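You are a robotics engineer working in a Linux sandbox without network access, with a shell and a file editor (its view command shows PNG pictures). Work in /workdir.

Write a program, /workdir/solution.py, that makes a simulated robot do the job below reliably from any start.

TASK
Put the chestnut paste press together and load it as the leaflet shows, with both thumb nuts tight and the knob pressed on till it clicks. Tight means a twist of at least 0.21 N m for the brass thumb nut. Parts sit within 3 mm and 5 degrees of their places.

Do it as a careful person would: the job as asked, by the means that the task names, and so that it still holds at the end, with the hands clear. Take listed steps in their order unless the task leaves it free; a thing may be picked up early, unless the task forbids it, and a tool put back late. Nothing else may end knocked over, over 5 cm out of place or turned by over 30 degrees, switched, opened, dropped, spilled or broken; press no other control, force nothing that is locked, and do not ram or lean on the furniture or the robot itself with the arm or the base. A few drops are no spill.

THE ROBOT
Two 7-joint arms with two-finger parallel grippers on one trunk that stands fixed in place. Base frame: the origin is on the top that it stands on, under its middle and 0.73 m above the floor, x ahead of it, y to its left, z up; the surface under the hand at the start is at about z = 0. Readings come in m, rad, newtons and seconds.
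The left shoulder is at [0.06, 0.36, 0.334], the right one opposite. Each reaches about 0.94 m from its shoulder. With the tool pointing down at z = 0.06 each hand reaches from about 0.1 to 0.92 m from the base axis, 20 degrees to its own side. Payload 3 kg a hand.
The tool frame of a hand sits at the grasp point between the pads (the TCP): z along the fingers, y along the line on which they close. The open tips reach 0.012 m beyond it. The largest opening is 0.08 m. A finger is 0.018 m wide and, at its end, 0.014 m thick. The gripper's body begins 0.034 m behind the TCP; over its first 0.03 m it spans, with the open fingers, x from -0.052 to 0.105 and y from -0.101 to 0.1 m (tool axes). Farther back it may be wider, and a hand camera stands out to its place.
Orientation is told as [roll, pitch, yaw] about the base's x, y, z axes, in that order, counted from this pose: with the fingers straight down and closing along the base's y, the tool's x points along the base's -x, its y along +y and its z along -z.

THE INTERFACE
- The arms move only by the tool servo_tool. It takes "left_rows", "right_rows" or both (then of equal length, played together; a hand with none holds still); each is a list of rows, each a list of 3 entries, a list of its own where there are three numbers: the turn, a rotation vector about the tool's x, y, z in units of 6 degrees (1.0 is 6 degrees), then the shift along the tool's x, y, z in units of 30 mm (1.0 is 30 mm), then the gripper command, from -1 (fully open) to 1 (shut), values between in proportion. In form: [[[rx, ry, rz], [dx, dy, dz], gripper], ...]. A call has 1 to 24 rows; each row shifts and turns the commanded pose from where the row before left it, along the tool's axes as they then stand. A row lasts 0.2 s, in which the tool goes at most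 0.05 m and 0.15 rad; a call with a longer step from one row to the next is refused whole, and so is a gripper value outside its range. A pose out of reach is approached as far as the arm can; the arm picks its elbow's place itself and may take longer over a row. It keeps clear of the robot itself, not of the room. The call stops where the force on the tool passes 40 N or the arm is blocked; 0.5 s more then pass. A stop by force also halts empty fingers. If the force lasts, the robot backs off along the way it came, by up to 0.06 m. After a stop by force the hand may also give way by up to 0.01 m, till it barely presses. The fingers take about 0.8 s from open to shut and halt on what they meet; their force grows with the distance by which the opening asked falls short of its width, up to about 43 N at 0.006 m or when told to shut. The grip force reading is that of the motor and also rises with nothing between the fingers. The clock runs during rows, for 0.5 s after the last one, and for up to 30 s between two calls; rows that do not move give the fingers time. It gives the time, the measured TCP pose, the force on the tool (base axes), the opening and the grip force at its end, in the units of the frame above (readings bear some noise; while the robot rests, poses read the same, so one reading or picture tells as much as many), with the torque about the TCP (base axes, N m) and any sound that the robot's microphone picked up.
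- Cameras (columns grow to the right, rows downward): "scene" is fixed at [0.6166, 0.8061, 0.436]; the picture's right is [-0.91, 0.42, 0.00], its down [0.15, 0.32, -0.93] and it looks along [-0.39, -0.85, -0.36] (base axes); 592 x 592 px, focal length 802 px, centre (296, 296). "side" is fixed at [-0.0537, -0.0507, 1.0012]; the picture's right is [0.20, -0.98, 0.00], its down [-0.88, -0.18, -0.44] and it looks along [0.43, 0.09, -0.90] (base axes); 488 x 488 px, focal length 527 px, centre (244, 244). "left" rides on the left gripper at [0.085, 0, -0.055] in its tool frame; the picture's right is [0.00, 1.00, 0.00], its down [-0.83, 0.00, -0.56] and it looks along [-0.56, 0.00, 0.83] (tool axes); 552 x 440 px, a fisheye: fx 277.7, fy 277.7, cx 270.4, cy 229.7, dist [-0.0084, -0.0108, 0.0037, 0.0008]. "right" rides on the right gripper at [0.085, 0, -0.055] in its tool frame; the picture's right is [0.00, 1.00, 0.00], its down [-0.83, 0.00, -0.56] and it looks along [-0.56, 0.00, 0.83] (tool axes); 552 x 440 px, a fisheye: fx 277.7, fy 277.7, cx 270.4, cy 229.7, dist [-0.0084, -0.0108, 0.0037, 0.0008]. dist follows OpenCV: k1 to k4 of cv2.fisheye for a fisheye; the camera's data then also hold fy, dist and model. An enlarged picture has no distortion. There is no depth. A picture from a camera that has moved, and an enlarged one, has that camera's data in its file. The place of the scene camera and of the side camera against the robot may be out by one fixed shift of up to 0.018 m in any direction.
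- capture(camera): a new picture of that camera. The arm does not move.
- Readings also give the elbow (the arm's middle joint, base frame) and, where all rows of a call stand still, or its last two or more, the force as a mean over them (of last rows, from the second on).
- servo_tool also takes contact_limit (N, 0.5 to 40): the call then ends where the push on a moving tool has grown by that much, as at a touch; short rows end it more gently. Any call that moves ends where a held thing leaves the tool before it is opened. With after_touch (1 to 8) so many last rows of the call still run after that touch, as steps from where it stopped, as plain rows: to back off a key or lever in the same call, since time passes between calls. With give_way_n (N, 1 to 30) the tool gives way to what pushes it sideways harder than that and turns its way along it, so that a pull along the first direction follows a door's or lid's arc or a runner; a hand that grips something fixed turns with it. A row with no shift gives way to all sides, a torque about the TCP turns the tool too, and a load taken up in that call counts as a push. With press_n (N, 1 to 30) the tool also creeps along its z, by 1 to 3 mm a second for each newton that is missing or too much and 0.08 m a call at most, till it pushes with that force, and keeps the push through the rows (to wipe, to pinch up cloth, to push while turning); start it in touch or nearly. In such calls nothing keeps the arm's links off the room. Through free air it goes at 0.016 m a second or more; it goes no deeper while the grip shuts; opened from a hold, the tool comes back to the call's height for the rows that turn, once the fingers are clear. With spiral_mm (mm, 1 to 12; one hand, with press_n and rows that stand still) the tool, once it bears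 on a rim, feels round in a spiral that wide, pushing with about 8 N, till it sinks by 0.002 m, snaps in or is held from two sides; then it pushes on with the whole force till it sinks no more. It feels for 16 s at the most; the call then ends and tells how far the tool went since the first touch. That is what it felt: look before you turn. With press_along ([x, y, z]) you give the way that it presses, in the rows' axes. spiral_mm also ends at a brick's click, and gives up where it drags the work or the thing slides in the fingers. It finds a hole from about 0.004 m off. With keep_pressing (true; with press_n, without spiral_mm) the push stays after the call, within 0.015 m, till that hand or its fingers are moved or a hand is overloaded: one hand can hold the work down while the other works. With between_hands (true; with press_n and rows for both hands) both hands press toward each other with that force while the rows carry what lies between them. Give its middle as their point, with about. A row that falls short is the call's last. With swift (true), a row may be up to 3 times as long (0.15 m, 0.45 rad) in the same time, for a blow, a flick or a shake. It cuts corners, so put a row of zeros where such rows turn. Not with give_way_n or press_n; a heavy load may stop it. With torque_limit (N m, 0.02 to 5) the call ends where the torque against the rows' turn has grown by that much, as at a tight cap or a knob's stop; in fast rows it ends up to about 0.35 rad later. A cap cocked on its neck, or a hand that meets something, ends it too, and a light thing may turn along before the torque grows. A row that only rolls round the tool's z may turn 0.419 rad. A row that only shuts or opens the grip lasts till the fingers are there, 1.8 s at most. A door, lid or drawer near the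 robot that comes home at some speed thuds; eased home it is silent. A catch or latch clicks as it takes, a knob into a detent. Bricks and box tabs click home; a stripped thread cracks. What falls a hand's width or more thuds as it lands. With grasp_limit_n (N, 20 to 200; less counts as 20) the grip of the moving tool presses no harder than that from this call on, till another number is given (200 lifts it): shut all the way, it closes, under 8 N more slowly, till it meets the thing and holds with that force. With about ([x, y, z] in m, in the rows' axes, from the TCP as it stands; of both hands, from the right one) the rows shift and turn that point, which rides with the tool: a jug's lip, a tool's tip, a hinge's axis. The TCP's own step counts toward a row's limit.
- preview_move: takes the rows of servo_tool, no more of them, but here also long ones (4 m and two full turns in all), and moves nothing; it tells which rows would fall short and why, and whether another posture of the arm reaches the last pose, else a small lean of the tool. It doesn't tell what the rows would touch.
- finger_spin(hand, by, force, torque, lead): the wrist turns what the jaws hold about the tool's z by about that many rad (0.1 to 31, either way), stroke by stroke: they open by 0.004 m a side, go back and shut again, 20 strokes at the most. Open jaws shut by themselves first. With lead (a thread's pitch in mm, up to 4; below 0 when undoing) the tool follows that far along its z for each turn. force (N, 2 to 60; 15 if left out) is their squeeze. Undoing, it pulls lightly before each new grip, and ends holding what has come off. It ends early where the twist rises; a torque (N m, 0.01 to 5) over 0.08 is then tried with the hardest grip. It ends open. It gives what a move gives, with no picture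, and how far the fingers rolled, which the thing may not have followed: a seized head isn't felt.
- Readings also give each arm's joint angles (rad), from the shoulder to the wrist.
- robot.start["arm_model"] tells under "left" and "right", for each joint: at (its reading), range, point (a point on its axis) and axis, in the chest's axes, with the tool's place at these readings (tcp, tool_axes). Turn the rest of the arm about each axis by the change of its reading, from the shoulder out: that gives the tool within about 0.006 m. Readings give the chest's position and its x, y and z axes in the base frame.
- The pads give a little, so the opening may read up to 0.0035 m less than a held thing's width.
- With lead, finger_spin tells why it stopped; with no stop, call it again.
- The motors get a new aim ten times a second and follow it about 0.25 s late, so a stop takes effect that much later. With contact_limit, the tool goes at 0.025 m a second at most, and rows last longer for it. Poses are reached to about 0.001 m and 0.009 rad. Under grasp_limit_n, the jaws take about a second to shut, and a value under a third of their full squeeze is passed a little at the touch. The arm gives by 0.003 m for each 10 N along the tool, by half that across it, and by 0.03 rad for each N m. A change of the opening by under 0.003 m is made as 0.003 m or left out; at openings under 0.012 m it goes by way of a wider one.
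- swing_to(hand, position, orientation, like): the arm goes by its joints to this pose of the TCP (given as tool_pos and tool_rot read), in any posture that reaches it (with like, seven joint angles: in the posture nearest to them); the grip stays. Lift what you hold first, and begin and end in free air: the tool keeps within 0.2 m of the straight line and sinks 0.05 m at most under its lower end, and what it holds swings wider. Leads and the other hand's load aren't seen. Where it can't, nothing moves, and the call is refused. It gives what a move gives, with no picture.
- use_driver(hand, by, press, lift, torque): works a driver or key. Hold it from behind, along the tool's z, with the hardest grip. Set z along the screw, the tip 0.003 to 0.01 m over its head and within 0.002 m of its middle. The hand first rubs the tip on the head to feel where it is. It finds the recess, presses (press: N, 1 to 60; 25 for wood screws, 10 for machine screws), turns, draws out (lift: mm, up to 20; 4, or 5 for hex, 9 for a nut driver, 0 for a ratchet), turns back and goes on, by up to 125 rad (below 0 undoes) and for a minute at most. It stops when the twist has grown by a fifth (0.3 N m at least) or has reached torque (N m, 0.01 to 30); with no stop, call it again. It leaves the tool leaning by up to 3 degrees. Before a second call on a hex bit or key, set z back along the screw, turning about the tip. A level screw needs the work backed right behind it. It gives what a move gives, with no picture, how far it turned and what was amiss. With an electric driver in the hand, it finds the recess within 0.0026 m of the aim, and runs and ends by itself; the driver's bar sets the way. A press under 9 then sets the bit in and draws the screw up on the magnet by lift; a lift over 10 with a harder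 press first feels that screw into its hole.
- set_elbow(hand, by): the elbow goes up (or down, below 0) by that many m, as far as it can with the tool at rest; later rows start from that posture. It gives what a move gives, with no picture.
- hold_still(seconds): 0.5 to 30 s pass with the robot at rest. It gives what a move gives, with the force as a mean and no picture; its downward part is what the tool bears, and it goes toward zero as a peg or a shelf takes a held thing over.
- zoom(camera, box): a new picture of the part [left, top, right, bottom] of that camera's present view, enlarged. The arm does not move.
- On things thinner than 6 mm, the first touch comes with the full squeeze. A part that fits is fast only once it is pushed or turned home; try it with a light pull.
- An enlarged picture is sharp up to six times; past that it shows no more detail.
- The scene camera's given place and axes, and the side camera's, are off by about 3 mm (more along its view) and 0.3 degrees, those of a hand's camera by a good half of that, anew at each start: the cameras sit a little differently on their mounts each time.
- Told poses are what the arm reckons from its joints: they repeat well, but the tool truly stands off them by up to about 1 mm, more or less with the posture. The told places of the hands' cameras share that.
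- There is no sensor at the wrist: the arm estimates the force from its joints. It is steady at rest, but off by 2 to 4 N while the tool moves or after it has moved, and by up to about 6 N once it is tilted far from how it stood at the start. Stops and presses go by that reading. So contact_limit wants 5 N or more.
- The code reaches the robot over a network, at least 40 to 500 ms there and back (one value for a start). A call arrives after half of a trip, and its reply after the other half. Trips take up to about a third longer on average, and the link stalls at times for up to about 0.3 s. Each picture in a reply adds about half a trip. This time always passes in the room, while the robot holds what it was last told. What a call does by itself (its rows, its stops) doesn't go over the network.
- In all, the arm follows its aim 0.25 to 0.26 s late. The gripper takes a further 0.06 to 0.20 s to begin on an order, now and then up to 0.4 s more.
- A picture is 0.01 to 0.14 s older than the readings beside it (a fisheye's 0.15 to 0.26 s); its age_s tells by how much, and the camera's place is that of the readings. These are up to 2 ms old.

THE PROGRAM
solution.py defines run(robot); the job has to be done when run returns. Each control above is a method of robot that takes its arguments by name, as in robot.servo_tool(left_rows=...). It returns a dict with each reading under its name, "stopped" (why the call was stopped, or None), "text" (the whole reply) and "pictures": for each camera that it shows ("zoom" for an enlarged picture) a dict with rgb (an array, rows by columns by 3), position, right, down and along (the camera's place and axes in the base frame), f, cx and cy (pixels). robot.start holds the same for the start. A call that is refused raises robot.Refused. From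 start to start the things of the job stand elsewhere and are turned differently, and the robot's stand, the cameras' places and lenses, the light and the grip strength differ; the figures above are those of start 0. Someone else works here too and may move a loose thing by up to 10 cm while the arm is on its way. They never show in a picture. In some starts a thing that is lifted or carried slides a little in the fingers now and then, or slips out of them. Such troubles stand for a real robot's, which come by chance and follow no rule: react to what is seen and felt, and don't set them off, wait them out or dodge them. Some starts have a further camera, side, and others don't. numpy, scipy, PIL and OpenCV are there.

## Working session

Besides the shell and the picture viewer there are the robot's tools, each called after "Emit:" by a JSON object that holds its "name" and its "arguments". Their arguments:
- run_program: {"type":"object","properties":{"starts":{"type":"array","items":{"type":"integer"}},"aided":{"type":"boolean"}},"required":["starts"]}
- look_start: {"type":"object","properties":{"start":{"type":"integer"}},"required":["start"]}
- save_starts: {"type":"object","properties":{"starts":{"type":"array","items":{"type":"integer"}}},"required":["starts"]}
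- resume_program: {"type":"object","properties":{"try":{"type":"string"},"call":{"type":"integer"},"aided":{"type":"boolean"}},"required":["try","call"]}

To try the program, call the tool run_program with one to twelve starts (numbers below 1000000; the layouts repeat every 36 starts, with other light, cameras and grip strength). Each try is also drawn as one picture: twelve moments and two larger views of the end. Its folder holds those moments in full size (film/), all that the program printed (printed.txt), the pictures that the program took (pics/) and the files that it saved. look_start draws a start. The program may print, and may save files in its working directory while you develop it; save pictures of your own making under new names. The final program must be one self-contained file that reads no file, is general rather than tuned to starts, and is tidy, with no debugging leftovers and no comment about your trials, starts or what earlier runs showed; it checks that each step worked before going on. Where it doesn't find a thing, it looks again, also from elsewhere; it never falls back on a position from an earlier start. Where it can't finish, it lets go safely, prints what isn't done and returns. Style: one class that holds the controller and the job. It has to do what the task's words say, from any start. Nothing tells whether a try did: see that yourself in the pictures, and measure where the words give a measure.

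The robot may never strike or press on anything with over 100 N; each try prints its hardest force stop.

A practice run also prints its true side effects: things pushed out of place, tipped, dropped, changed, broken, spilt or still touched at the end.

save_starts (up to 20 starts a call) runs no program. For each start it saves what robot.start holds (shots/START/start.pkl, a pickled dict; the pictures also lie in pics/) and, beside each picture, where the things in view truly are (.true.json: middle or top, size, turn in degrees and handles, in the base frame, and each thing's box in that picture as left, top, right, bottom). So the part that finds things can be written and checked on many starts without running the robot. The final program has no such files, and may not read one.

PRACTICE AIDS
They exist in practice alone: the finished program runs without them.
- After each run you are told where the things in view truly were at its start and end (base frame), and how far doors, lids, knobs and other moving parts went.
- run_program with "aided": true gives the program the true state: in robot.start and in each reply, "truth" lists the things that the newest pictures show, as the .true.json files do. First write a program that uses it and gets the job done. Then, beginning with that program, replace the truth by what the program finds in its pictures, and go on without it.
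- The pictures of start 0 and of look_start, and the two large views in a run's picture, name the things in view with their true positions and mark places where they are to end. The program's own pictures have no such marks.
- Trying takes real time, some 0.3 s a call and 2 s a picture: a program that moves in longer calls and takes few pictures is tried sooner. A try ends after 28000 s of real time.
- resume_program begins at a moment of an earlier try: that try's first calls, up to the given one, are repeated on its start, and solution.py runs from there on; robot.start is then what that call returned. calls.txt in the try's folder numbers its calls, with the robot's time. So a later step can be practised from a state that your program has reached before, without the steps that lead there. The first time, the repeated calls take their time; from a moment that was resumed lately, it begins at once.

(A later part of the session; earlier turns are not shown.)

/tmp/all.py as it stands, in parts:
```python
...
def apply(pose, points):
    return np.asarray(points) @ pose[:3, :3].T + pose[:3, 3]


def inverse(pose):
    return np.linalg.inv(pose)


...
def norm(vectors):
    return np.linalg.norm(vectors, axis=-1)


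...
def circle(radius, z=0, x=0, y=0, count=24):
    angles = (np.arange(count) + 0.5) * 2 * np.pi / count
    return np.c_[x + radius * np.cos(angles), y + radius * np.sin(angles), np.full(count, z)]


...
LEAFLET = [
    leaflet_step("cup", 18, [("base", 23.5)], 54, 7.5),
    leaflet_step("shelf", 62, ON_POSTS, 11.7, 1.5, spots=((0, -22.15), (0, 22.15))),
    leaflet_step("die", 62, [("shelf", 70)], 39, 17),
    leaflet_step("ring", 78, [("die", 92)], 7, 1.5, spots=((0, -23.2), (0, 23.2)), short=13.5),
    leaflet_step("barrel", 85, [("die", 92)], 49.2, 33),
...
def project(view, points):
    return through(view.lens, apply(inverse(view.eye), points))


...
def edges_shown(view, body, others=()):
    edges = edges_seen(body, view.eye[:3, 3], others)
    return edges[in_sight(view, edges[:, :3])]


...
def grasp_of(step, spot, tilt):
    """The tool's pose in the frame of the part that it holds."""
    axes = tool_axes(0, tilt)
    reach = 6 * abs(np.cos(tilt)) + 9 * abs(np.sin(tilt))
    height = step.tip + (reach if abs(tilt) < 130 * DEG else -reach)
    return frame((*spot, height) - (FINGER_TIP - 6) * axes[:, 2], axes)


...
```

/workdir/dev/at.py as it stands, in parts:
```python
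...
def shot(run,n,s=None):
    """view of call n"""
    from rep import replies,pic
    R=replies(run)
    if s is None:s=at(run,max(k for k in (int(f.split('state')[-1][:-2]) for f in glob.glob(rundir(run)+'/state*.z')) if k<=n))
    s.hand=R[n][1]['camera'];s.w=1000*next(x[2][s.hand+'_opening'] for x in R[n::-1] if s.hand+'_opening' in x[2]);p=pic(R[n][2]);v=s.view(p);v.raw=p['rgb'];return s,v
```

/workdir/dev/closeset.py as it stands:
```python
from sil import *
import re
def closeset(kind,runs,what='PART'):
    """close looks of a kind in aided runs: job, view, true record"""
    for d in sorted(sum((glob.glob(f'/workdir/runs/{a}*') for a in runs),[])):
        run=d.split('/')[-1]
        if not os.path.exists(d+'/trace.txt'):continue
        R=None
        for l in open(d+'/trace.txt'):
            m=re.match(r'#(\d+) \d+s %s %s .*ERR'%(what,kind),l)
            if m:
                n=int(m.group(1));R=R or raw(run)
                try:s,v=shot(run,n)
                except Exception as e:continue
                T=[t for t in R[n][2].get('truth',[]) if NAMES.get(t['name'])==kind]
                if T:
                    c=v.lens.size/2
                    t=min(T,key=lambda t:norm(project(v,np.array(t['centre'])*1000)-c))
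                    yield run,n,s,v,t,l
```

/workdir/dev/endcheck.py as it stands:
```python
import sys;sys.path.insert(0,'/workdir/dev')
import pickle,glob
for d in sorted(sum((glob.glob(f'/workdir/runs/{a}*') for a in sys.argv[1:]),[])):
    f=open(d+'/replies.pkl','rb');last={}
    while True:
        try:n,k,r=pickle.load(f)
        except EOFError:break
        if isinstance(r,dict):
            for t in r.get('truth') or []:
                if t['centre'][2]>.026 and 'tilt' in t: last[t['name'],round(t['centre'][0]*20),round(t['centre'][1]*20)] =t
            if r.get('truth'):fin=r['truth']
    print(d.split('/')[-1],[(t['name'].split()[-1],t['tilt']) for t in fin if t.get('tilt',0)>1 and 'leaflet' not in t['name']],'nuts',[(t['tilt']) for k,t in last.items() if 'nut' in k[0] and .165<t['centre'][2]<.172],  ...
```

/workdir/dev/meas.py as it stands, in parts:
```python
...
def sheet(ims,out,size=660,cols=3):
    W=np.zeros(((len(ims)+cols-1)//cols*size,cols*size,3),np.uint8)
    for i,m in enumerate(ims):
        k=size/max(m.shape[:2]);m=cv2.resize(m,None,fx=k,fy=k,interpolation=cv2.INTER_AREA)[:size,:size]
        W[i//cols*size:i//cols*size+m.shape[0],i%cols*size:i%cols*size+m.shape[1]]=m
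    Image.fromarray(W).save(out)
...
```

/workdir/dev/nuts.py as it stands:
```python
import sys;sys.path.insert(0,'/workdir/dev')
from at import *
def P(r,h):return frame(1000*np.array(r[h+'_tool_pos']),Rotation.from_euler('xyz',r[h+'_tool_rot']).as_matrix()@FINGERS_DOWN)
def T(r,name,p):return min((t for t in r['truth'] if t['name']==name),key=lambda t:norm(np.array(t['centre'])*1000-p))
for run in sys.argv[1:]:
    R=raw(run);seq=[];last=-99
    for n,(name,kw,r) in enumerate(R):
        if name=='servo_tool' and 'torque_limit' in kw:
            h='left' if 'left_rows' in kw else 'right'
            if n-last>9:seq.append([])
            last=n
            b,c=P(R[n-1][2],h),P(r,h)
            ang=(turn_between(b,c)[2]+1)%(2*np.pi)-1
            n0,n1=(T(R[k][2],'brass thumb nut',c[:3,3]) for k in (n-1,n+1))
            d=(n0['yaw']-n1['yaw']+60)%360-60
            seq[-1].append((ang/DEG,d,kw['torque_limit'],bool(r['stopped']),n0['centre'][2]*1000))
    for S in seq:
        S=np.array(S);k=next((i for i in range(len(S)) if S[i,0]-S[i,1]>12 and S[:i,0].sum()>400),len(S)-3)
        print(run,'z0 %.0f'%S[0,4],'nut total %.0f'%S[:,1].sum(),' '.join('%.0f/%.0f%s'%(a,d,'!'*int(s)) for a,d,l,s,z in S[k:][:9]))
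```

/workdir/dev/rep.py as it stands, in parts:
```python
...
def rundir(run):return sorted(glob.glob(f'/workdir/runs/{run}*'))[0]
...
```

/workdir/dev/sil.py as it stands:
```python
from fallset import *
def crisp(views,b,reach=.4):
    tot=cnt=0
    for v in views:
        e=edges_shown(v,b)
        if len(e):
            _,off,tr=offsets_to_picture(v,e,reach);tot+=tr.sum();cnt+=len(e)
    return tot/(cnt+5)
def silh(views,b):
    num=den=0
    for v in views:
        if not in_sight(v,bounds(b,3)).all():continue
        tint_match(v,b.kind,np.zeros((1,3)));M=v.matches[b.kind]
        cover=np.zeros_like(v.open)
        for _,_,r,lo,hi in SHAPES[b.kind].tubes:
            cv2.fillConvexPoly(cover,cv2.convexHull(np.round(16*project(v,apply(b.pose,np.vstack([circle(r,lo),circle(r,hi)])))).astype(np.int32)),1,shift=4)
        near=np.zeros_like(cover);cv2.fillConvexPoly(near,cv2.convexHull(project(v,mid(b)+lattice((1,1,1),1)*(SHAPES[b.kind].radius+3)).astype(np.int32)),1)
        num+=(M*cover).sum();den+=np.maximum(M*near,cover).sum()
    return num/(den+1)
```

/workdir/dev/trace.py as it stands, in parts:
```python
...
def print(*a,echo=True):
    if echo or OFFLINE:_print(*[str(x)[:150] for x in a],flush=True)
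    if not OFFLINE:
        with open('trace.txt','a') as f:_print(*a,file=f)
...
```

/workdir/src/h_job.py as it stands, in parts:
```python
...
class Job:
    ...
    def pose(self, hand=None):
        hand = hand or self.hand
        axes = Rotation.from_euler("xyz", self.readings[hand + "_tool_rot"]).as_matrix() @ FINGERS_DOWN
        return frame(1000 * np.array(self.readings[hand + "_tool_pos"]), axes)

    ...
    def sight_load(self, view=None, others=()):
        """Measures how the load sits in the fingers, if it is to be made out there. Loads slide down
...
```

Emit:
{"name": "run_program", "arguments": {"starts": [55,74,77,81], "aided": true}}

```text
start 55: the program ran to its end; ended at 1745 s after 1134 calls; force stops 0; side effects: none; picture: runs/058_start55/film.png
truly, at the start (base frame, m): press base middle [0.277, 0.014, 0.089], turned -91.0 degrees; catch cup middle [0.103, 0.037, 0.01], turned 74.0 degrees; barrel shelf middle [0.244, 0.232, 0.019], turned -5.0 degrees; perforated die middle [0.159, -0.252, 0.015], turned 8.0 degrees; red seal ring middle [0.419, -0.041, 0.004], turned -49.0 degrees; clear barrel middle [0.282, -0.276, 0.025], turned 100.0 degrees; chestnut paste roll middle [0.353, -0.33, 0.018], turned -60.0 degrees; piston middle [0.55, -0.212, 0.043], turned -137.0 degrees; long sleeve middle [0.414, 0.182, 0.053], turned -77.0 degrees; long sleeve middle [0.427, 0.127, 0.053], turned -77.0 degrees; top bar middle [0.251, 0.317, 0.02], turned -5.0 degrees; guide bush middle [0.446, -0.379, 0.009], turned 120.0 degrees; brass thumb nut middle [0.253, -0.336, 0.007], turned 11.0 degrees; brass thumb nut middle [0.299, -0.414, 0.007], turned -85.0 degrees; round knob middle [0.407, -0.24, 0.013], turned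 131.0 degrees; press leaflet middle [0.59, 0.069, 0.133], turned -88.0 degrees
truly, at the end (base frame, m): press base middle [0.275, 0.014, 0.089], turned -91.0 degrees; catch cup middle [0.275, 0.013, 0.028], turned -97.0 degrees; barrel shelf middle [0.274, 0.014, 0.066], turned 89.0 degrees; perforated die middle [0.274, 0.014, 0.077], turned 156.0 degrees; red seal ring middle [0.274, 0.014, 0.081], turned 86.0 degrees; clear barrel middle [0.273, 0.014, 0.11], turned 129.0 degrees; chestnut paste roll middle [0.273, 0.012, 0.109], turned -21.0 degrees; piston middle [0.274, 0.014, 0.169], turned 130.0 degrees; long sleeve middle [0.276, 0.076, 0.111], turned -29.0 degrees; long sleeve middle [0.273, -0.048, 0.111], turned -142.0 degrees; top bar middle [0.274, 0.014, 0.157], turned 89.0 degrees; guide bush middle [0.274, 0.014, 0.161], turned -168.0 degrees; brass thumb nut middle [0.273, -0.048, 0.169], turned -93.0 degrees; brass thumb nut middle [0.276, 0.076, 0.169], turned 2.0 degrees; round knob middle [0.274, 0.014, 0.215], turned 119.0 degrees
truly, parts that move: window sash turns from 0 (shut) to 80 (open) degrees: 0 at the start, 0 to 0 on the way, 0 at the end
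die: the arm fell short of its aim
die: the arm fell short of its aim
ring: the ring is not where it was

start 74: the program ran to its end; ended at 1601 s after 872 calls; force stops 0; side effects: none; picture: runs/058_start74/film.png
truly, at the start (base frame, m): press base middle [0.334, 0.104, 0.089], turned 24.0 degrees; catch cup middle [0.125, 0.074, 0.01], turned 121.0 degrees; barrel shelf middle [0.273, 0.251, 0.019], turned 0.0 degrees; perforated die middle [0.204, -0.035, 0.015], turned 1.0 degrees; red seal ring middle [0.078, -0.192, 0.004], turned -175.0 degrees; clear barrel middle [0.316, -0.103, 0.025], turned 19.0 degrees; chestnut paste roll middle [0.464, -0.138, 0.021], turned -153.0 degrees; piston middle [0.438, -0.277, 0.043], turned -98.0 degrees; long sleeve middle [0.416, 0.291, 0.053], turned -68.0 degrees; long sleeve middle [0.437, 0.239, 0.053], turned -68.0 degrees; top bar middle [0.273, 0.337, 0.02], turned 0.0 degrees; guide bush middle [0.228, -0.129, 0.009], turned 155.0 degrees; brass thumb nut middle [0.576, -0.246, 0.007], turned 100.0 degrees; brass thumb nut middle [0.402, -0.06, 0.007], turned 175.0 degrees; round knob middle [0.321, -0.314, 0.013], turned 62.0 degrees; press leaflet middle [0.597, 0.126, 0.133], turned -89.0 degrees
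truly, at the end (base frame, m): press base middle [0.333, 0.104, 0.089], turned 24.0 degrees; catch cup middle [0.334, 0.105, 0.028], turned -104.0 degrees; barrel shelf middle [0.333, 0.105, 0.066], turned -156.0 degrees; perforated die middle [0.334, 0.105, 0.077], turned 146.0 degrees; red seal ring middle [0.334, 0.106, 0.081], turned 130.0 degrees; clear barrel middle [0.334, 0.105, 0.11], turned 33.0 degrees; chestnut paste roll middle [0.334, 0.103, 0.109], turned 26.0 degrees; piston middle [0.334, 0.104, 0.169], turned -106.0 degrees; long sleeve middle [0.39, 0.129, 0.111], turned -72.0 degrees; long sleeve middle [0.277, 0.078, 0.111], turned -13.0 degrees; top bar middle [0.334, 0.104, 0.157], turned -156.0 degrees; guide bush middle [0.334, 0.103, 0.161], turned -135.0 degrees; brass thumb nut middle [0.39, 0.13, 0.169], turned 114.0 degrees; brass thumb nut middle [0.277, 0.079, 0.169], turned -177.0 degrees; round knob middle [0.334, 0.104, 0.215], turned 56.0 degrees
truly, parts that move: window sash turns from 0 (shut) to 80 (open) degrees: 0 at the start, 0 to 0 on the way, 0 at the end
paste: the paste is not where it was

start 77: the program ran to its end; ended at 1564 s after 1061 calls; force stops 0; side effects: none; picture: runs/058_start77/film.png
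truly, at the start (base frame, m): press base middle [0.309, -0.114, 0.089], turned -88.0 degrees; catch cup middle [0.262, -0.416, 0.01], turned 125.0 degrees; barrel shelf middle [0.242, 0.073, 0.019], turned 22.0 degrees; perforated die middle [0.427, -0.197, 0.015], turned 178.0 degrees; red seal ring middle [0.309, -0.31, 0.004], turned 128.0 degrees; clear barrel middle [0.507, -0.382, 0.025], turned -1.0 degrees; chestnut paste roll middle [0.192, -0.059, 0.018], turned -72.0 degrees; piston middle [0.16, -0.525, 0.043], turned -111.0 degrees; long sleeve middle [0.366, 0.194, 0.053], turned -86.0 degrees; long sleeve middle [0.37, 0.138, 0.053], turned -86.0 degrees; top bar middle [0.209, 0.153, 0.02], turned 22.0 degrees; guide bush middle [0.171, -0.196, 0.009], turned 67.0 degrees; brass thumb nut middle [0.08, -0.114, 0.007], turned 100.0 degrees; brass thumb nut middle [0.24, -0.253, 0.007], turned 78.0 degrees; round knob middle [0.375, -0.437, 0.013], turned 64.0 degrees; press leaflet middle [0.582, -0.076, 0.133], turned -87.0 degrees
truly, at the end (base frame, m): press base middle [0.309, -0.114, 0.089], turned -88.0 degrees; catch cup middle [0.31, -0.114, 0.028], turned -3.0 degrees; barrel shelf middle [0.31, -0.114, 0.066], turned -88.0 degrees; perforated die middle [0.31, -0.114, 0.077], turned 40.0 degrees; red seal ring middle [0.31, -0.114, 0.081], turned -172.0 degrees; clear barrel middle [0.309, -0.114, 0.11], turned -20.0 degrees; chestnut paste roll middle [0.31, -0.115, 0.109], turned -170.0 degrees; piston middle [0.31, -0.114, 0.169], turned 93.0 degrees; long sleeve middle [0.307, -0.052, 0.111], turned -44.0 degrees; long sleeve middle [0.311, -0.176, 0.111], turned -124.0 degrees; top bar middle [0.31, -0.114, 0.157], turned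 92.0 degrees; guide bush middle [0.31, -0.115, 0.161], turned 126.0 degrees; brass thumb nut middle [0.307, -0.052, 0.169], turned -138.0 degrees; brass thumb nut middle [0.311, -0.176, 0.169], turned 41.0 degrees; round knob middle [0.31, -0.114, 0.215], turned 76.0 degrees
nut: the nut does not go in

start 81: the program ran to its end; ended at 2269 s after 1459 calls; force stops 0; side effects: none; picture: runs/058_start81/film.png
truly, at the start (base frame, m): press base middle [0.314, 0.192, 0.089], turned 51.0 degrees; catch cup middle [0.324, -0.061, 0.01], turned 150.0 degrees; barrel shelf middle [0.301, 0.375, 0.019], turned -7.0 degrees; perforated die middle [0.587, -0.079, 0.015], turned -45.0 degrees; red seal ring middle [0.069, -0.088, 0.004], turned 93.0 degrees; clear barrel middle [0.155, 0.078, 0.025], turned 131.0 degrees; chestnut paste roll middle [0.249, 0.032, 0.018], turned 3.0 degrees; piston middle [0.403, -0.137, 0.043], turned 31.0 degrees; long sleeve middle [0.431, 0.468, 0.053], turned -79.0 degrees; long sleeve middle [0.442, 0.413, 0.053], turned -79.0 degrees; top bar middle [0.312, 0.461, 0.02], turned -7.0 degrees; guide bush middle [0.155, -0.196, 0.009], turned -110.0 degrees; brass thumb nut middle [0.322, -0.268, 0.007], turned 132.0 degrees; brass thumb nut middle [0.204, -0.135, 0.007], turned 156.0 degrees; round knob middle [0.323, -0.144, 0.013], turned -166.0 degrees; press leaflet middle [0.597, 0.221, 0.133], turned -90.0 degrees
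truly, at the end (base frame, m): press base middle [0.314, 0.192, 0.089], turned 51.0 degrees; catch cup middle [0.313, 0.193, 0.028], turned 139.0 degrees; barrel shelf middle [0.315, 0.192, 0.066], turned 51.0 degrees; perforated die middle [0.315, 0.191, 0.077], turned -48.0 degrees; red seal ring middle [0.315, 0.192, 0.081], turned 177.0 degrees; clear barrel middle [0.314, 0.191, 0.11], turned 142.0 degrees; chestnut paste roll middle [0.313, 0.192, 0.109], turned -19.0 degrees; piston middle [0.314, 0.192, 0.169], turned 125.0 degrees; long sleeve middle [0.275, 0.143, 0.111], turned -121.0 degrees; long sleeve middle [0.353, 0.241, 0.111], turned -155.0 degrees; top bar middle [0.314, 0.192, 0.157], turned 52.0 degrees; guide bush middle [0.315, 0.191, 0.161], turned -53.0 degrees; brass thumb nut middle [0.275, 0.144, 0.169], turned 123.0 degrees; brass thumb nut middle [0.353, 0.241, 0.169], turned -131.0 degrees; round knob middle [0.314, 0.192, 0.215], turned -155.0 degrees
truly, parts that move: window sash turns from 0 (shut) to 80 (open) degrees: 0 at the start, 0 to 0 on the way, 0 at the end
cup: it has slipped out of the fingers
cup: no hand can bring it to its place
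cup: no hand can bring it to its place
cup: no hand can bring it to its place
die: the die is not where it was
die: no hand can bring it to its place
nut: the nut does not go in
nut: it has slipped out of the fingers
```

```bash
cd /workdir; python3 dev/nuts.py 058_start55 058_start74 058_start77 058_start81 | cut -c1-200; for s in 55 77 81; do echo == $s; python3 dev/endcheck.py 058_start$s | cut -c1-300; python3 dev/story.py 058_start$s | cut -c1-220 | grep -v "^#[0-9]* [0-9]*s PLAN \w* cost [0-9]\.[0-9] " | head -40; done
```

```text
058_start55 z0 176 nut total 2181 39/14 3/-2! 39/6 12/0! 39/0 2/0! 40/0
058_start55 z0 176 nut total 2179 39/13 8/0! 39/2 14/0! 40/1 3/-4! 39/3
058_start74 z0 176 nut total 2178 40/8 11/0! 39/1 13/0! 39/0 13/0! 40/1
058_start74 z0 176 nut total 2176 40/12 10/0! 40/2 6/0! 40/0 14/0! 40/1
058_start77 z0 176 nut total 2179 40/14 3/0! 40/0 1/0! 40/1 3/0! 40/0
058_start77 z0 176 nut total 2178 40/17 8/0! 39/1 14/0! 39/0 11/0! 40/0
058_start81 z0 176 nut total 2182 40/6 2/0! 40/1 13/0! 40/0 10/0! 40/1
058_start81 z0 176 nut total 2179 40/11 8/0! 39/1 21/1! 40/0 2/0! 41/0
== 55
058_start55 [] nuts [0, 0] [{}]
== 058_start55
   die | 15.6 l12 | !the arm fell short of its aim | #200 S (159,-252):0.77 | 16.8 l12 | hover | 26.0 l12 | !the arm fell short of its aim | #245 S (160,-252):0.76 | 26.3 r48 R | hover | !REFUSED swing_to it found no way
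   ring | 8.0 l12 | !gone | #369 S (443,17):0.94 | 6.1 r0
== 77
058_start77 [] nuts [0, 0] [{}]
== 058_start77
   nut | 3.5 l0 | 5.9 l0 | 5.4 l0 | !the nut does not go in | #866 S (510,271):0.83 | 3.7 r0
== 81
058_start81 [] nuts [0, 0] [{}]
== 058_start81
   cup | 4.4 r0 | !slip | #124 S (498,237,L72):0.32 | inf | ROOM None cpu 233 | !no hand can bring it to its place | #181 S (451,-680,L66):0.32 | inf | ROOM None cpu 249 | !no hand can bring it to its place | #238 S (452
   die | 17.0 r24 R | !gone | #379 S (652,-58):0.58 | inf | ROOM None cpu 174 | !no hand can bring it to its place | #436 S (652,-58):0.61 | 33.9 l48 R | 3.5 r0
   nut | 5.1 l0 | 4.6 l0 | !the nut does not go in | #1182 S (205,-135):0.80 | 6.5 l0 | !slip | #1233 S (213,-136):0.82 | 6.5 l0 | !REFUSED swing_to it found no way there; nothing moved
```

```bash
cd /workdir && for s in 77 81; do n=$(grep -n "does not go in" runs/058_start$s/trace.txt | head -1 | cut -d: -f1); a=$(head -$n runs/058_start$s/trace.txt | grep -n "=====" | tail -1 | cut -d: -f1); sed -n "${a},${n}p" runs/058_start$s/trace.txt | grep -v "swing_straight\|hover<\| pass_gate<insert\|go_down\| take " | cut -c1-175 | sed 's/the force on the tool.*//' | head -30; echo; done
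```

```text
#721 1070s rss 364 ===== nut
#721 1070s PLAN nut cost 5.4 left tilt 0 pick 3.8 put 1.6  cpu 1
#723 1074s   . l grip [ 310.8 -176.6  276.2]  w=40.3 F [-0.5 -1.  -0.7]   
#726 1082s   . l hover [  78.7 -115.   282.7]  w=40.3 F [-1.2  1.2 -1.1]   
#727 1082s   . hover ok l [  78.7 -114.9   15. ] 3.8 [-0.3  0.5  1.9  2.4 -0.6  1.  -2.1] [ 0.8  0.6  0.6  2.4 -0.9  0.4 -1.8]
#728 1082s PART nut moved [0.5 0.3 0. ] like 0.81 ERR nut [-0.1  1.   0. ] lean 0.0/0
#731 1086s PART nut moved [ 0.6 -0.   0. ] like 0.71 ERR nut [ 0.3  0.6 -0. ] lean 0.0/0
#734 1091s   . l grip<take [  79.7 -114.5   15.1]  w=27.2 F [-0.8  0.2  0. ]   
#735 1094s   . l rise<fit_in [  79.1 -112.9  283.1] u=268.0 w=27.2 F [ 0.   0.7 -2.1]   
#750 1110s   . hover ok l [307.9 -53.4 183. ] 1.6 [ 1.  -0.1 -0.   2.4 -0.   0.9 -0.2] [ 1.   0.   0.   2.4 -0.   0.6 -0.2]
#751 1110s LOAD nut change [ 0.6  0.  -0. ] [ 0.1  0.  -0. ] sup 0.71 ERR nut [ 1.2  0.4 -0.3] lean 0.3/0 | prior nut [ 0.6  0.4 -0.4] lean 0.2/0
#751 1110s PRESS 8 moved [-0.4 -0.  -1. ] 0.2 sup 0.80 ERR base [-1.7  0.8 -1. ] lean 0.1/0 dyaw -0.1 REL [ 2.9 -0.4 -0.7]
#754 1114s LOAD nut change [ 0.4 -0.  -0.2] [ 0.  -0.2  0. ] sup 0.72 ERR nut [1.1 0.1 0.7] lean 0.4/0 | prior nut [0.7 0.2 0.5] lean 0.3/0
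#754 1114s PRESS 3 moved [-0.2  1.2  0. ] -0.1 sup 0.77 ERR base [-1.   1.2 -1. ] lean 0.2/0 dyaw -0.1 REL [ 2.1 -1.  -1.7]
#759 1121s   . l lower_to<pass_gate [306.9 -53.8 192.5] u=177.7 w=27.2 F [0.1 0.4 1.1]  STOP  
#761 1123s   . l insert<fit_in [307.2 -54.1 212.7] u=197.9 w=27.2 F [-0.3  0.3 -2.6]   
#763 1125s LOAD nut change [ 0.1  0.  -0. ] [ 0.1 -0.5  0. ] sup 0.72 ERR nut [ 1.7 -0.3  0. ] lean 0.7/0 | prior nut [ 1.6 -0.3  0. ] lean 0.2/0
#763 1125s PRESS 3 moved [ 0.  -0.1 -0. ] 0.0 sup 0.77 ERR base [-0.7  0.2 -1. ] lean 0.2/0 dyaw -0.1 REL [ 2.4 -0.5 -1.1]
#768 1133s   . l lower_to<pass_gate [308.3 -54.1 192.9] u=178.1 w=27.2 F [-0.3 -0.3  0.7]  STOP  
#772 1137s   . l lower_to<pass_gate [308.9 -52.3 193. ] u=178.2 w=27.2 F [ 0.  -0.6  0.2]  STOP  
#776 1142s   . l lower_to<pass_gate [307.4 -53.4 192. ] u=177.2 w=27.2 F [-1.3  0.  -0.1]  STOP  
#780 1147s   . l lower_to<pass_gate [307.3 -55.2 192.8] u=178.0 w=27.2 F [-0.7  1.9  1.5]  STOP  
#784 1151s   . l lower_to<pass_gate [309.3 -55.  192.7] u=177.9 w=27.2 F [0.3 0.3 0.4]  STOP  
#786 1154s   . l insert<fit_in [309.2 -55.  212.8] u=198.0 w=27.2 F [-0.8  0.5 -1.5]   
#788 1156s LOAD nut change [-0.  0. -0.] [-0.1 -1.1  0. ] sup 0.66 ERR nut [ 1.5 -0.2  0.4] lean 1.3/2 | prior nut [ 1.7 -0.3  0.4] lean 0.3/2
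#788 1156s PRESS 3 moved [-0.1 -0.  -0.1] 0.0 sup 0.78 ERR base [-0.7  0.1 -1.1] lean 0.2/0 dyaw -0.1 REL [ 2.2 -0.4 -1.5]
#793 1163s   . l lower_to<pass_gate [307.7 -53.  192.5] u=177.7 w=27.2 F [-2.   0.5  1.6]  STOP  
#797 1168s   . l lower_to<pass_gate [309.8 -52.5 192.7] u=177.9 w=27.2 F [-0.1  1.6  1. ]  STOP  
#801 1173s   . l lower_to<pass_gate [307.5 -52.3 191.7] u=176.9 w=27.2 F [0.1 0.3 1. ]  STOP  
#805 1178s   . l lower_to<pass_gate [306.  -52.7 187.3] u=172.5 w=27.2 F [0.7 4.8 4.8]   

#1037 1684s rss 638 ===== nut
#1037 1684s PLAN nut cost 4.6 left tilt 0 pick 0.7 put 3.9  cpu 1
#1039 1689s   . l grip [276.1 144.  276.6]  w=40.0 F [0.3 1.3 0.4]   
#1041 1693s   . l hover [ 204.5 -134.7  283.4]  w=40.0 F [0.1 0.1 1.5]   
#1042 1693s   . hover ok l [ 204.6 -134.8   15. ] 0.7 [ 1.3 -0.  -0.   2.2 -0.   0.9 -0.5] [ 1.3  0.5  0.   2.3 -0.   0.3 -0.5]
#1043 1693s PART nut moved [ 1.2 -1.3  0. ] like 0.62 ERR nut [-0.8  2.   0. ] lean 0.0/0
#1046 1696s PART nut moved [-1.2  0.9  0. ] like 0.31 ERR nut [-0.1  0.6 -0. ] lean 0.0/0
#1049 1701s   . l grip<take [ 205.  -136.2   14.4]  w=26.7 F [-0.4  0.6  1.1]   
#1050 1705s   . l rise<fit_in [ 204.2 -136.9  282.2] u=267.8 w=26.7 F [0.4 0.6 0.2]   
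#1062 1715s   . hover ok l [354.5 238.6 183. ] 3.9 [ 0.4 -0.7  0.   2.8  0.   1.  -1. ] [ 0.4 -0.4  0.   3.   0.   0.6 -1. ]
#1063 1715s LOAD nut change [ 0.4  0.  -1. ] [ 0.1 -0.1  0. ] sup 0.74 ERR nut [0.9 0.8 0.1] lean 0.2/0 | prior nut [ 0.6  0.7 -0.9] lean 0.2/0
#1063 1715s PRESS 8 moved [-0.3  1.1 -1.1] 0.2 sup 0.77 ERR base [-1.1  2.  -1.2] lean 0.1/0 dyaw 0.3 REL [ 2.1 -1.2 -1.2]
#1066 1719s LOAD nut change [ 0.3 -0.  -0.2] [ 0.  -0.1  0. ] sup 0.72 ERR nut [1.2 0.3 0.5] lean 0.1/0 | prior nut [0.9 0.4 0.3] lean 0.1/0
#1066 1719s PRESS 3 moved [ 0.1 -0.4 -0.5] 0.6 sup 0.70 ERR base [-1.4  1.9 -1.6] lean 0.1/0 dyaw 0.9 REL [ 2.6 -1.5 -2.1]
#1071 1726s   . l lower_to<pass_gate [353.1 237.6 191.9] u=178.7 w=26.7 F [-1.   1.4  3.3]  STOP  
#1073 1728s   . l insert<fit_in [353.  238.2 211.9] u=198.7 w=26.7 F [-0.1  2.1 -0.2]   
#1075 1730s LOAD nut change [ 0.1  0.  -0.1] [ 0.  -0.4  0. ] sup 0.74 ERR nut [0.9 0.4 0.4] lean 0.5/0 | prior nut [0.8 0.4 0.3] lean 0.1/0
#1075 1730s PRESS 3 moved [ 0.  -0.2 -0.1] 0.1 sup 0.71 ERR base [-1.6  1.8 -1.7] lean 0.2/0 dyaw 1.0 REL [ 2.5 -1.3 -2.1]
#1080 1737s   . l lower_to<pass_gate [353.6 237.6 191.8] u=178.7 w=26.7 F [-1.6  1.3  2. ]  STOP  
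#1084 1741s   . l lower_to<pass_gate [353.6 239.3 191.4] u=178.3 w=26.7 F [-1.4  0.7  0. ]  STOP  
#1088 1746s   . l lower_to<pass_gate [352.3 239.3 190.6] u=177.5 w=26.7 F [-0.5  1.7  1.7]  STOP  
#1092 1750s   . l lower_to<pass_gate [352.6 236.8 192. ] u=178.9 w=26.7 F [0.5 0.  0.3]  STOP  
#1096 1755s   . l lower_to<pass_gate [354.6 236.8 191.8] u=178.7 w=26.7 F [1.6 1.8 1. ]  STOP  
#1098 1757s   . l insert<fit_in [354.  237.2 211.7] u=198.6 w=26.7 F [ 0.2  3.1 -1.6]   
#1100 1759s LOAD nut change [ 0.1  0.  -0.2] [-0.  -0.9  0. ] sup 0.72 ERR nut [1.5 0.9 0.8] lean 1.1/1 | prior nut [1.5 0.9 0.6] lean 0.2/1
#1100 1759s PRESS 3 moved [ 0.3 -0.2  0.1] -0.2 sup 0.71 ERR base [-1.7  2.  -1.6] lean 0.2/0 dyaw 0.8 REL [ 3.2 -1.1 -2.4]
#1105 1766s   . l lower_to<pass_gate [353.8 237.7 191.7] u=178.7 w=26.7 F [-0.5  0.6  3.6]  STOP  
#1109 1770s   . l lower_to<pass_gate [355.6 239.  191.5] u=178.5 w=26.7 F [0.7 0.4 3.4]  STOP  
#1113 1774s   . l lower_to<pass_gate [353.5 240.6 190.4] u=177.4 w=26.7 F [-1.1  1.2  3.3]  STOP  
#1117 1779s   . l lower_to<pass_gate [352.2 239.3 190.3] u=177.3 w=26.7 F [-0.4  1.3  1. ]  STOP  
```

```bash
cd /workdir && n=$(grep -n "fell short" runs/058_start55/trace.txt | cut -d: -f1 | tr '\n' ' '); for i in $n; do sed -n "$((i-5)),${i}p" runs/058_start55/trace.txt | cut -c1-170; done; grep "SURVEY" runs/058_start81/trace.txt | head -6 | sed 's/base.*\(cup([^ ]*\).*/\1/' | cut -c1-200;  grep -n "PLAN cup\|PART cup\|slipped" runs/058_start81/trace.txt | cut -c1-170
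```

```text
#163 284s   . l hover [ 159.8 -251.   296.9]  w=52.4 F [0.6 0.7 1.1]   
#164 284s   . hover ok l [ 160.1 -250.9   30.6] 2.1 [ 1.4  0.2  0.   2.   0.2  0.8 -0.8] [ 1.2  0.7  0.2  2.   0.1  0.3 -0.9]
#165 284s PART die moved [-1.4 -1.9  0. ] like 0.75 ERR die [-2.   0.1 -0.4] lean 0.1/0
#166 286s   . l go_down<take [ 159.5 -252.3   97.4]  w=52.4 F [1.9 0.6 0.1]   
#167 287s   . l go_down<take [ 159.5 -252.3   97.3]  w=52.4 F [1.9 0.6 0. ]   
die: the arm fell short of its aim
#208 386s   . l hover [ 159.7 -251.1  296.8]  w=50.9 F [ 1.7 -0.2  1.4]   
#209 386s   . hover ok l [ 160.1 -250.8   30.6] 13.1 [ 1.4  0.2  0.   2.   0.2  0.8 -0.8] [ 1.2  0.7  0.2  2.   0.1  0.3 -0.9]
#210 386s PART die moved [-1.5 -1.8  0. ] like 0.76 ERR die [-1.9  0.  -0.4] lean 0.1/0
#211 388s   . l go_down<take [ 159.7 -252.8   97.3]  w=50.9 F [ 1.9 -0.5 -0.7]   
#212 389s   . l go_down<take [ 159.7 -252.6   97.4]  w=50.9 F [ 1.9 -0.5 -0.4]   
die: the arm fell short of its aim
#36 37s SURVEY cpu 31 cup(325,-61):0.66
#124 201s SURVEY cpu 214 cup(498,237,L72):0.32
#181 325s SURVEY cpu 220 cup(451,-680,L66):0.32
#238 448s SURVEY cpu 218 cup(452,-654,L66):0.28
#295 572s SURVEY cpu 212 base [315.  192.9] 51 shelf(303,376):0.73 bar(314,461):0.75 ring(69,-88):0.89 die(587,-79):0.71 paste(249,33):0.79 bush(155,-196):0.90 nut(205,-135):0.79 nut(322,-268):0.77 kn
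#379 728s SURVEY cpu 29 base [314.8 193.1] 51 bar(313,461):0.74 ring(69,-88):0.91 die(652,-58):0.58 paste(249,33):0.80 bush(154,-196):0.90 nut(204,-135):0.82 nut(322,-268):0.77 knob(324,-144):0.70 pis
25:#36 37s PLAN cup cost 4.4 right tilt 0 pick 1.0 put 3.3  cpu 1
31:#42 75s PART cup moved [-0. -2.  0.] like 0.71 ERR cup [ 1.6 -1.   0.5] lean 0.1/0
34:#45 79s PART cup moved [-0.6  1.   0. ] like 0.46 ERR cup [ 0.7 -0.4  0.5] lean 0.1/0
52:cup: it has slipped out of the fingers
91:#124 201s PLAN cup cost inf  cpu 1
129:#181 325s PLAN cup cost inf  cpu 1
167:#238 448s PLAN cup cost inf  cpu 1
1125:nut: it has slipped out of the fingers
```

```bash
cd /workdir && cat > dev/relstat.py <<'EOF'
import re,glob,sys,collections,numpy as np
np.set_printoptions(suppress=True,precision=1,sign=' ')
D=collections.defaultdict(list)
A=lambda s:np.array(s.split(),float)
for f in sorted(glob.glob('/workdir/runs/0[4-9]*/trace.txt')):
    if f.split('/')[3][:3]<sys.argv[1]:continue
    first=None
    for l in open(f):
        if '=====' in l:first=None;done=False;g=None
        m=re.search(r'LOAD (\w+) change.*ERR \w+ \[([^\]]*)\].*prior \w+ \[([^\]]*)\]',l)
        if m:
            k,e=m[1],A(m[2])
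            if first is None:first=A(m[3])
        m=re.search(r'PRESS (\d) .*ERR \w+ \[([^\]]*)\].*REL \[([^\]]*)\]',l)
        if m and not done and (m[1]=='3' or k in('shelf','bar')):
            done=True
            if abs(A(m[3])).max()<6 and abs(first).max()<3:D[k].append(np.r_[first,e,A(m[2]),A(m[3])])
for k,v in D.items():
    v=np.array(v);print(f'{k:7}{len(v):3}',*[f'{n} {v[:,3*i:3*i+3].mean(0)}+-{v[:,3*i:3*i+2].std(0)}' for i,n in enumerate(('prior','load','guide','REL'))])
EOF
python3 dev/relstat.py 046; sed -n 84,88p src/c_parts.py; grep -n "^PRESS_SPREAD\|^SEAT_PLAY" src/*.py
```

```text
cup     45 prior [ 0.1 -0.2 -0. ]+-[ 0.7  0.4] load [-0.8 -0.3 -1.7]+-[ 0.7  0.5] guide [-0.1 -0.2 -1.2]+-[ 0.4  0.5] REL [-0.7 -0.1  0.5]+-[ 0.7  0.4]
shelf   43 prior [-0.1 -0.4  0. ]+-[ 0.6  1.2] load [-0.  -0.1 -0.8]+-[ 0.5  0.5] guide [-0.1  0.  -1.5]+-[ 0.5  0.5] REL [ 0.1 -0.1 -0.7]+-[ 0.5  0.5]
die     42 prior [-0.3 -0.1  0.2]+-[ 0.5  0.4] load [-0.7 -0.1 -1. ]+-[ 0.4  0.5] guide [-0.2  0.1 -0.9]+-[ 0.5  0.5] REL [-0.5 -0.2  0.1]+-[ 0.5  0.5]
ring    40 prior [ 0.1 -0.  -0.1]+-[ 0.7  0.7] load [ 0.  -0.1 -0.6]+-[ 0.4  0.5] guide [-0.3  0.  -1.4]+-[ 0.5  0.5] REL [ 0.3 -0.1 -0.8]+-[ 0.5  0.4]
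barrel  36 prior [-0.7 -0.1 -0.2]+-[ 0.5  0.4] load [-0.7 -0.2 -1.3]+-[ 0.5  0.4] guide [-0.1 -0.1 -1.2]+-[ 0.5  0.5] REL [-0.6 -0.1  0. ]+-[ 0.5  0.5]
paste   34 prior [ 0.5 -0.2  0.1]+-[ 0.9  0.6] load [-0.  -0.1 -1. ]+-[ 1.   0.5] guide [-0.7 -0.1 -2. ]+-[ 0.6  0.5] REL [ 0.7 -0.  -1. ]+-[ 1.   0.4]
piston  34 prior [-0.6 -0.1 -0.3]+-[ 0.7  0.4] load [-0.7 -0.1 -0.9]+-[ 0.5  0.4] guide [-0.4 -0.1 -1.9]+-[ 0.6  0.5] REL [-0.3  0.  -1. ]+-[ 0.5  0.5]
sleeve  65 prior [ 0.1 -0.  -0.1]+-[ 0.5  0.6] load [ 0.1 -0.1 -0.6]+-[ 0.5  0.5] guide [-0.2  0.  -1.8]+-[ 0.8  0.7] REL [ 0.3 -0.1 -1.2]+-[ 0.8  0.6]
bar     29 prior [-0.1 -0.1 -0.1]+-[ 0.5  0.5] load [-0.1  0.2 -0.7]+-[ 0.4  0.4] guide [-0.2  0.1 -1.1]+-[ 0.4  0.5] REL [ 0.1  0.1 -0.4]+-[ 0.5  0.4]
bush    30 prior [ 0.  -0.1 -0.1]+-[ 0.5  0.4] load [-0.3 -0.1 -0.9]+-[ 0.4  0.5] guide [-0.2 -0.  -0.8]+-[ 0.5  0.5] REL [-0.2 -0.1  0.1]+-[ 0.5  0.4]
nut     62 prior [ 0.5 -0.1 -0.2]+-[ 0.7  0.5] load [ 0.6 -0.2 -0.3]+-[ 0.8  0.4] guide [-0.3 -0.1 -1.2]+-[ 0.8  0.7] REL [ 0.9 -0.1 -0.8]+-[ 1.1  0.7]
knob    27 prior [-0.3 -0.  -0.1]+-[ 0.6  0.4] load [-0.7 -0.2 -0.9]+-[ 0.6  0.4] guide [ 0.  -0.1 -0.2]+-[ 0.5  0.5] REL [-0.7 -0.2  0.7]+-[ 0.6  0.4]
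    "nut": turned_part((5.15, 0), (7.45, 0), (7.9, 0.45), (7.9, 4.4), (13.45, 4.4), (13.95, 4.9), (13.95, 13.5),
                       (13.45, 14), (5.15, 14), (4.3, 13.2), (4.3, 0.8)),
    "knob": turned_part((0, 0), (12.9, 0), (12.9, 11.6), (19, 11.6), (19, 19), (17.7, 21.5), (0, 25)),
}

src/f_find.py:32:PRESS_SPREAD = (2, 2, 1, 0.2, 0.2, 1)
src/f_find.py:33:SEAT_PLAY = lattice((2.4, 2.4, 0), 0.25)
```

```bash
cd /workdir && dev/py <<'EOF'
from closeset import *
ims=[];tags=[]
for run,n in (('058_start77',754),('058_start81',1066),('058_start74',None),('058_start55',None),('057_start78',None),('057_start73',None)):
    if n is None:n=[int(m[1]) for m in (re.match(r'#(\d+) \S+ LOAD nut',l) for l in open(rundir(run)+'/trace.txt')) if m][1]
    s,v=shot(run,n);s.pose=lambda:v.tool;step=LEAFLET[11]
    s.load=Record(part=Record(kind='nut'),step=step,opening=s.w,grasp=grasp_of(step,(0,0),0));b=s.sight_load(v)
    c=project(v,mid(b));r=19*v.lens.focus[0]/norm(mid(b)-v.eye[:3,3]);k=4
    im=cv2.resize(v.raw,None,fx=k,fy=k,interpolation=cv2.INTER_CUBIC)
    for q in project(v,edges_shown(v,b)[:,:3]):cv2.circle(im,tuple(np.round(((q+.5)*k-.5)*16).astype(int).tolist()),int(r*.3),(255,0,255),-1,cv2.LINE_AA,4)
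    ims.append(im[max(int(k*(c[1]-r)),0):int(k*(c[1]+r)),int(k*(c[0]-r)):int(k*(c[0]+r))]);tags.append(f'{run} {n} {apply(inverse(v.tool),b.pose[:3,3]).round(1)}')
sheet(ims,520,3,tags=tags)
EOF
```

```text
(no output)
```

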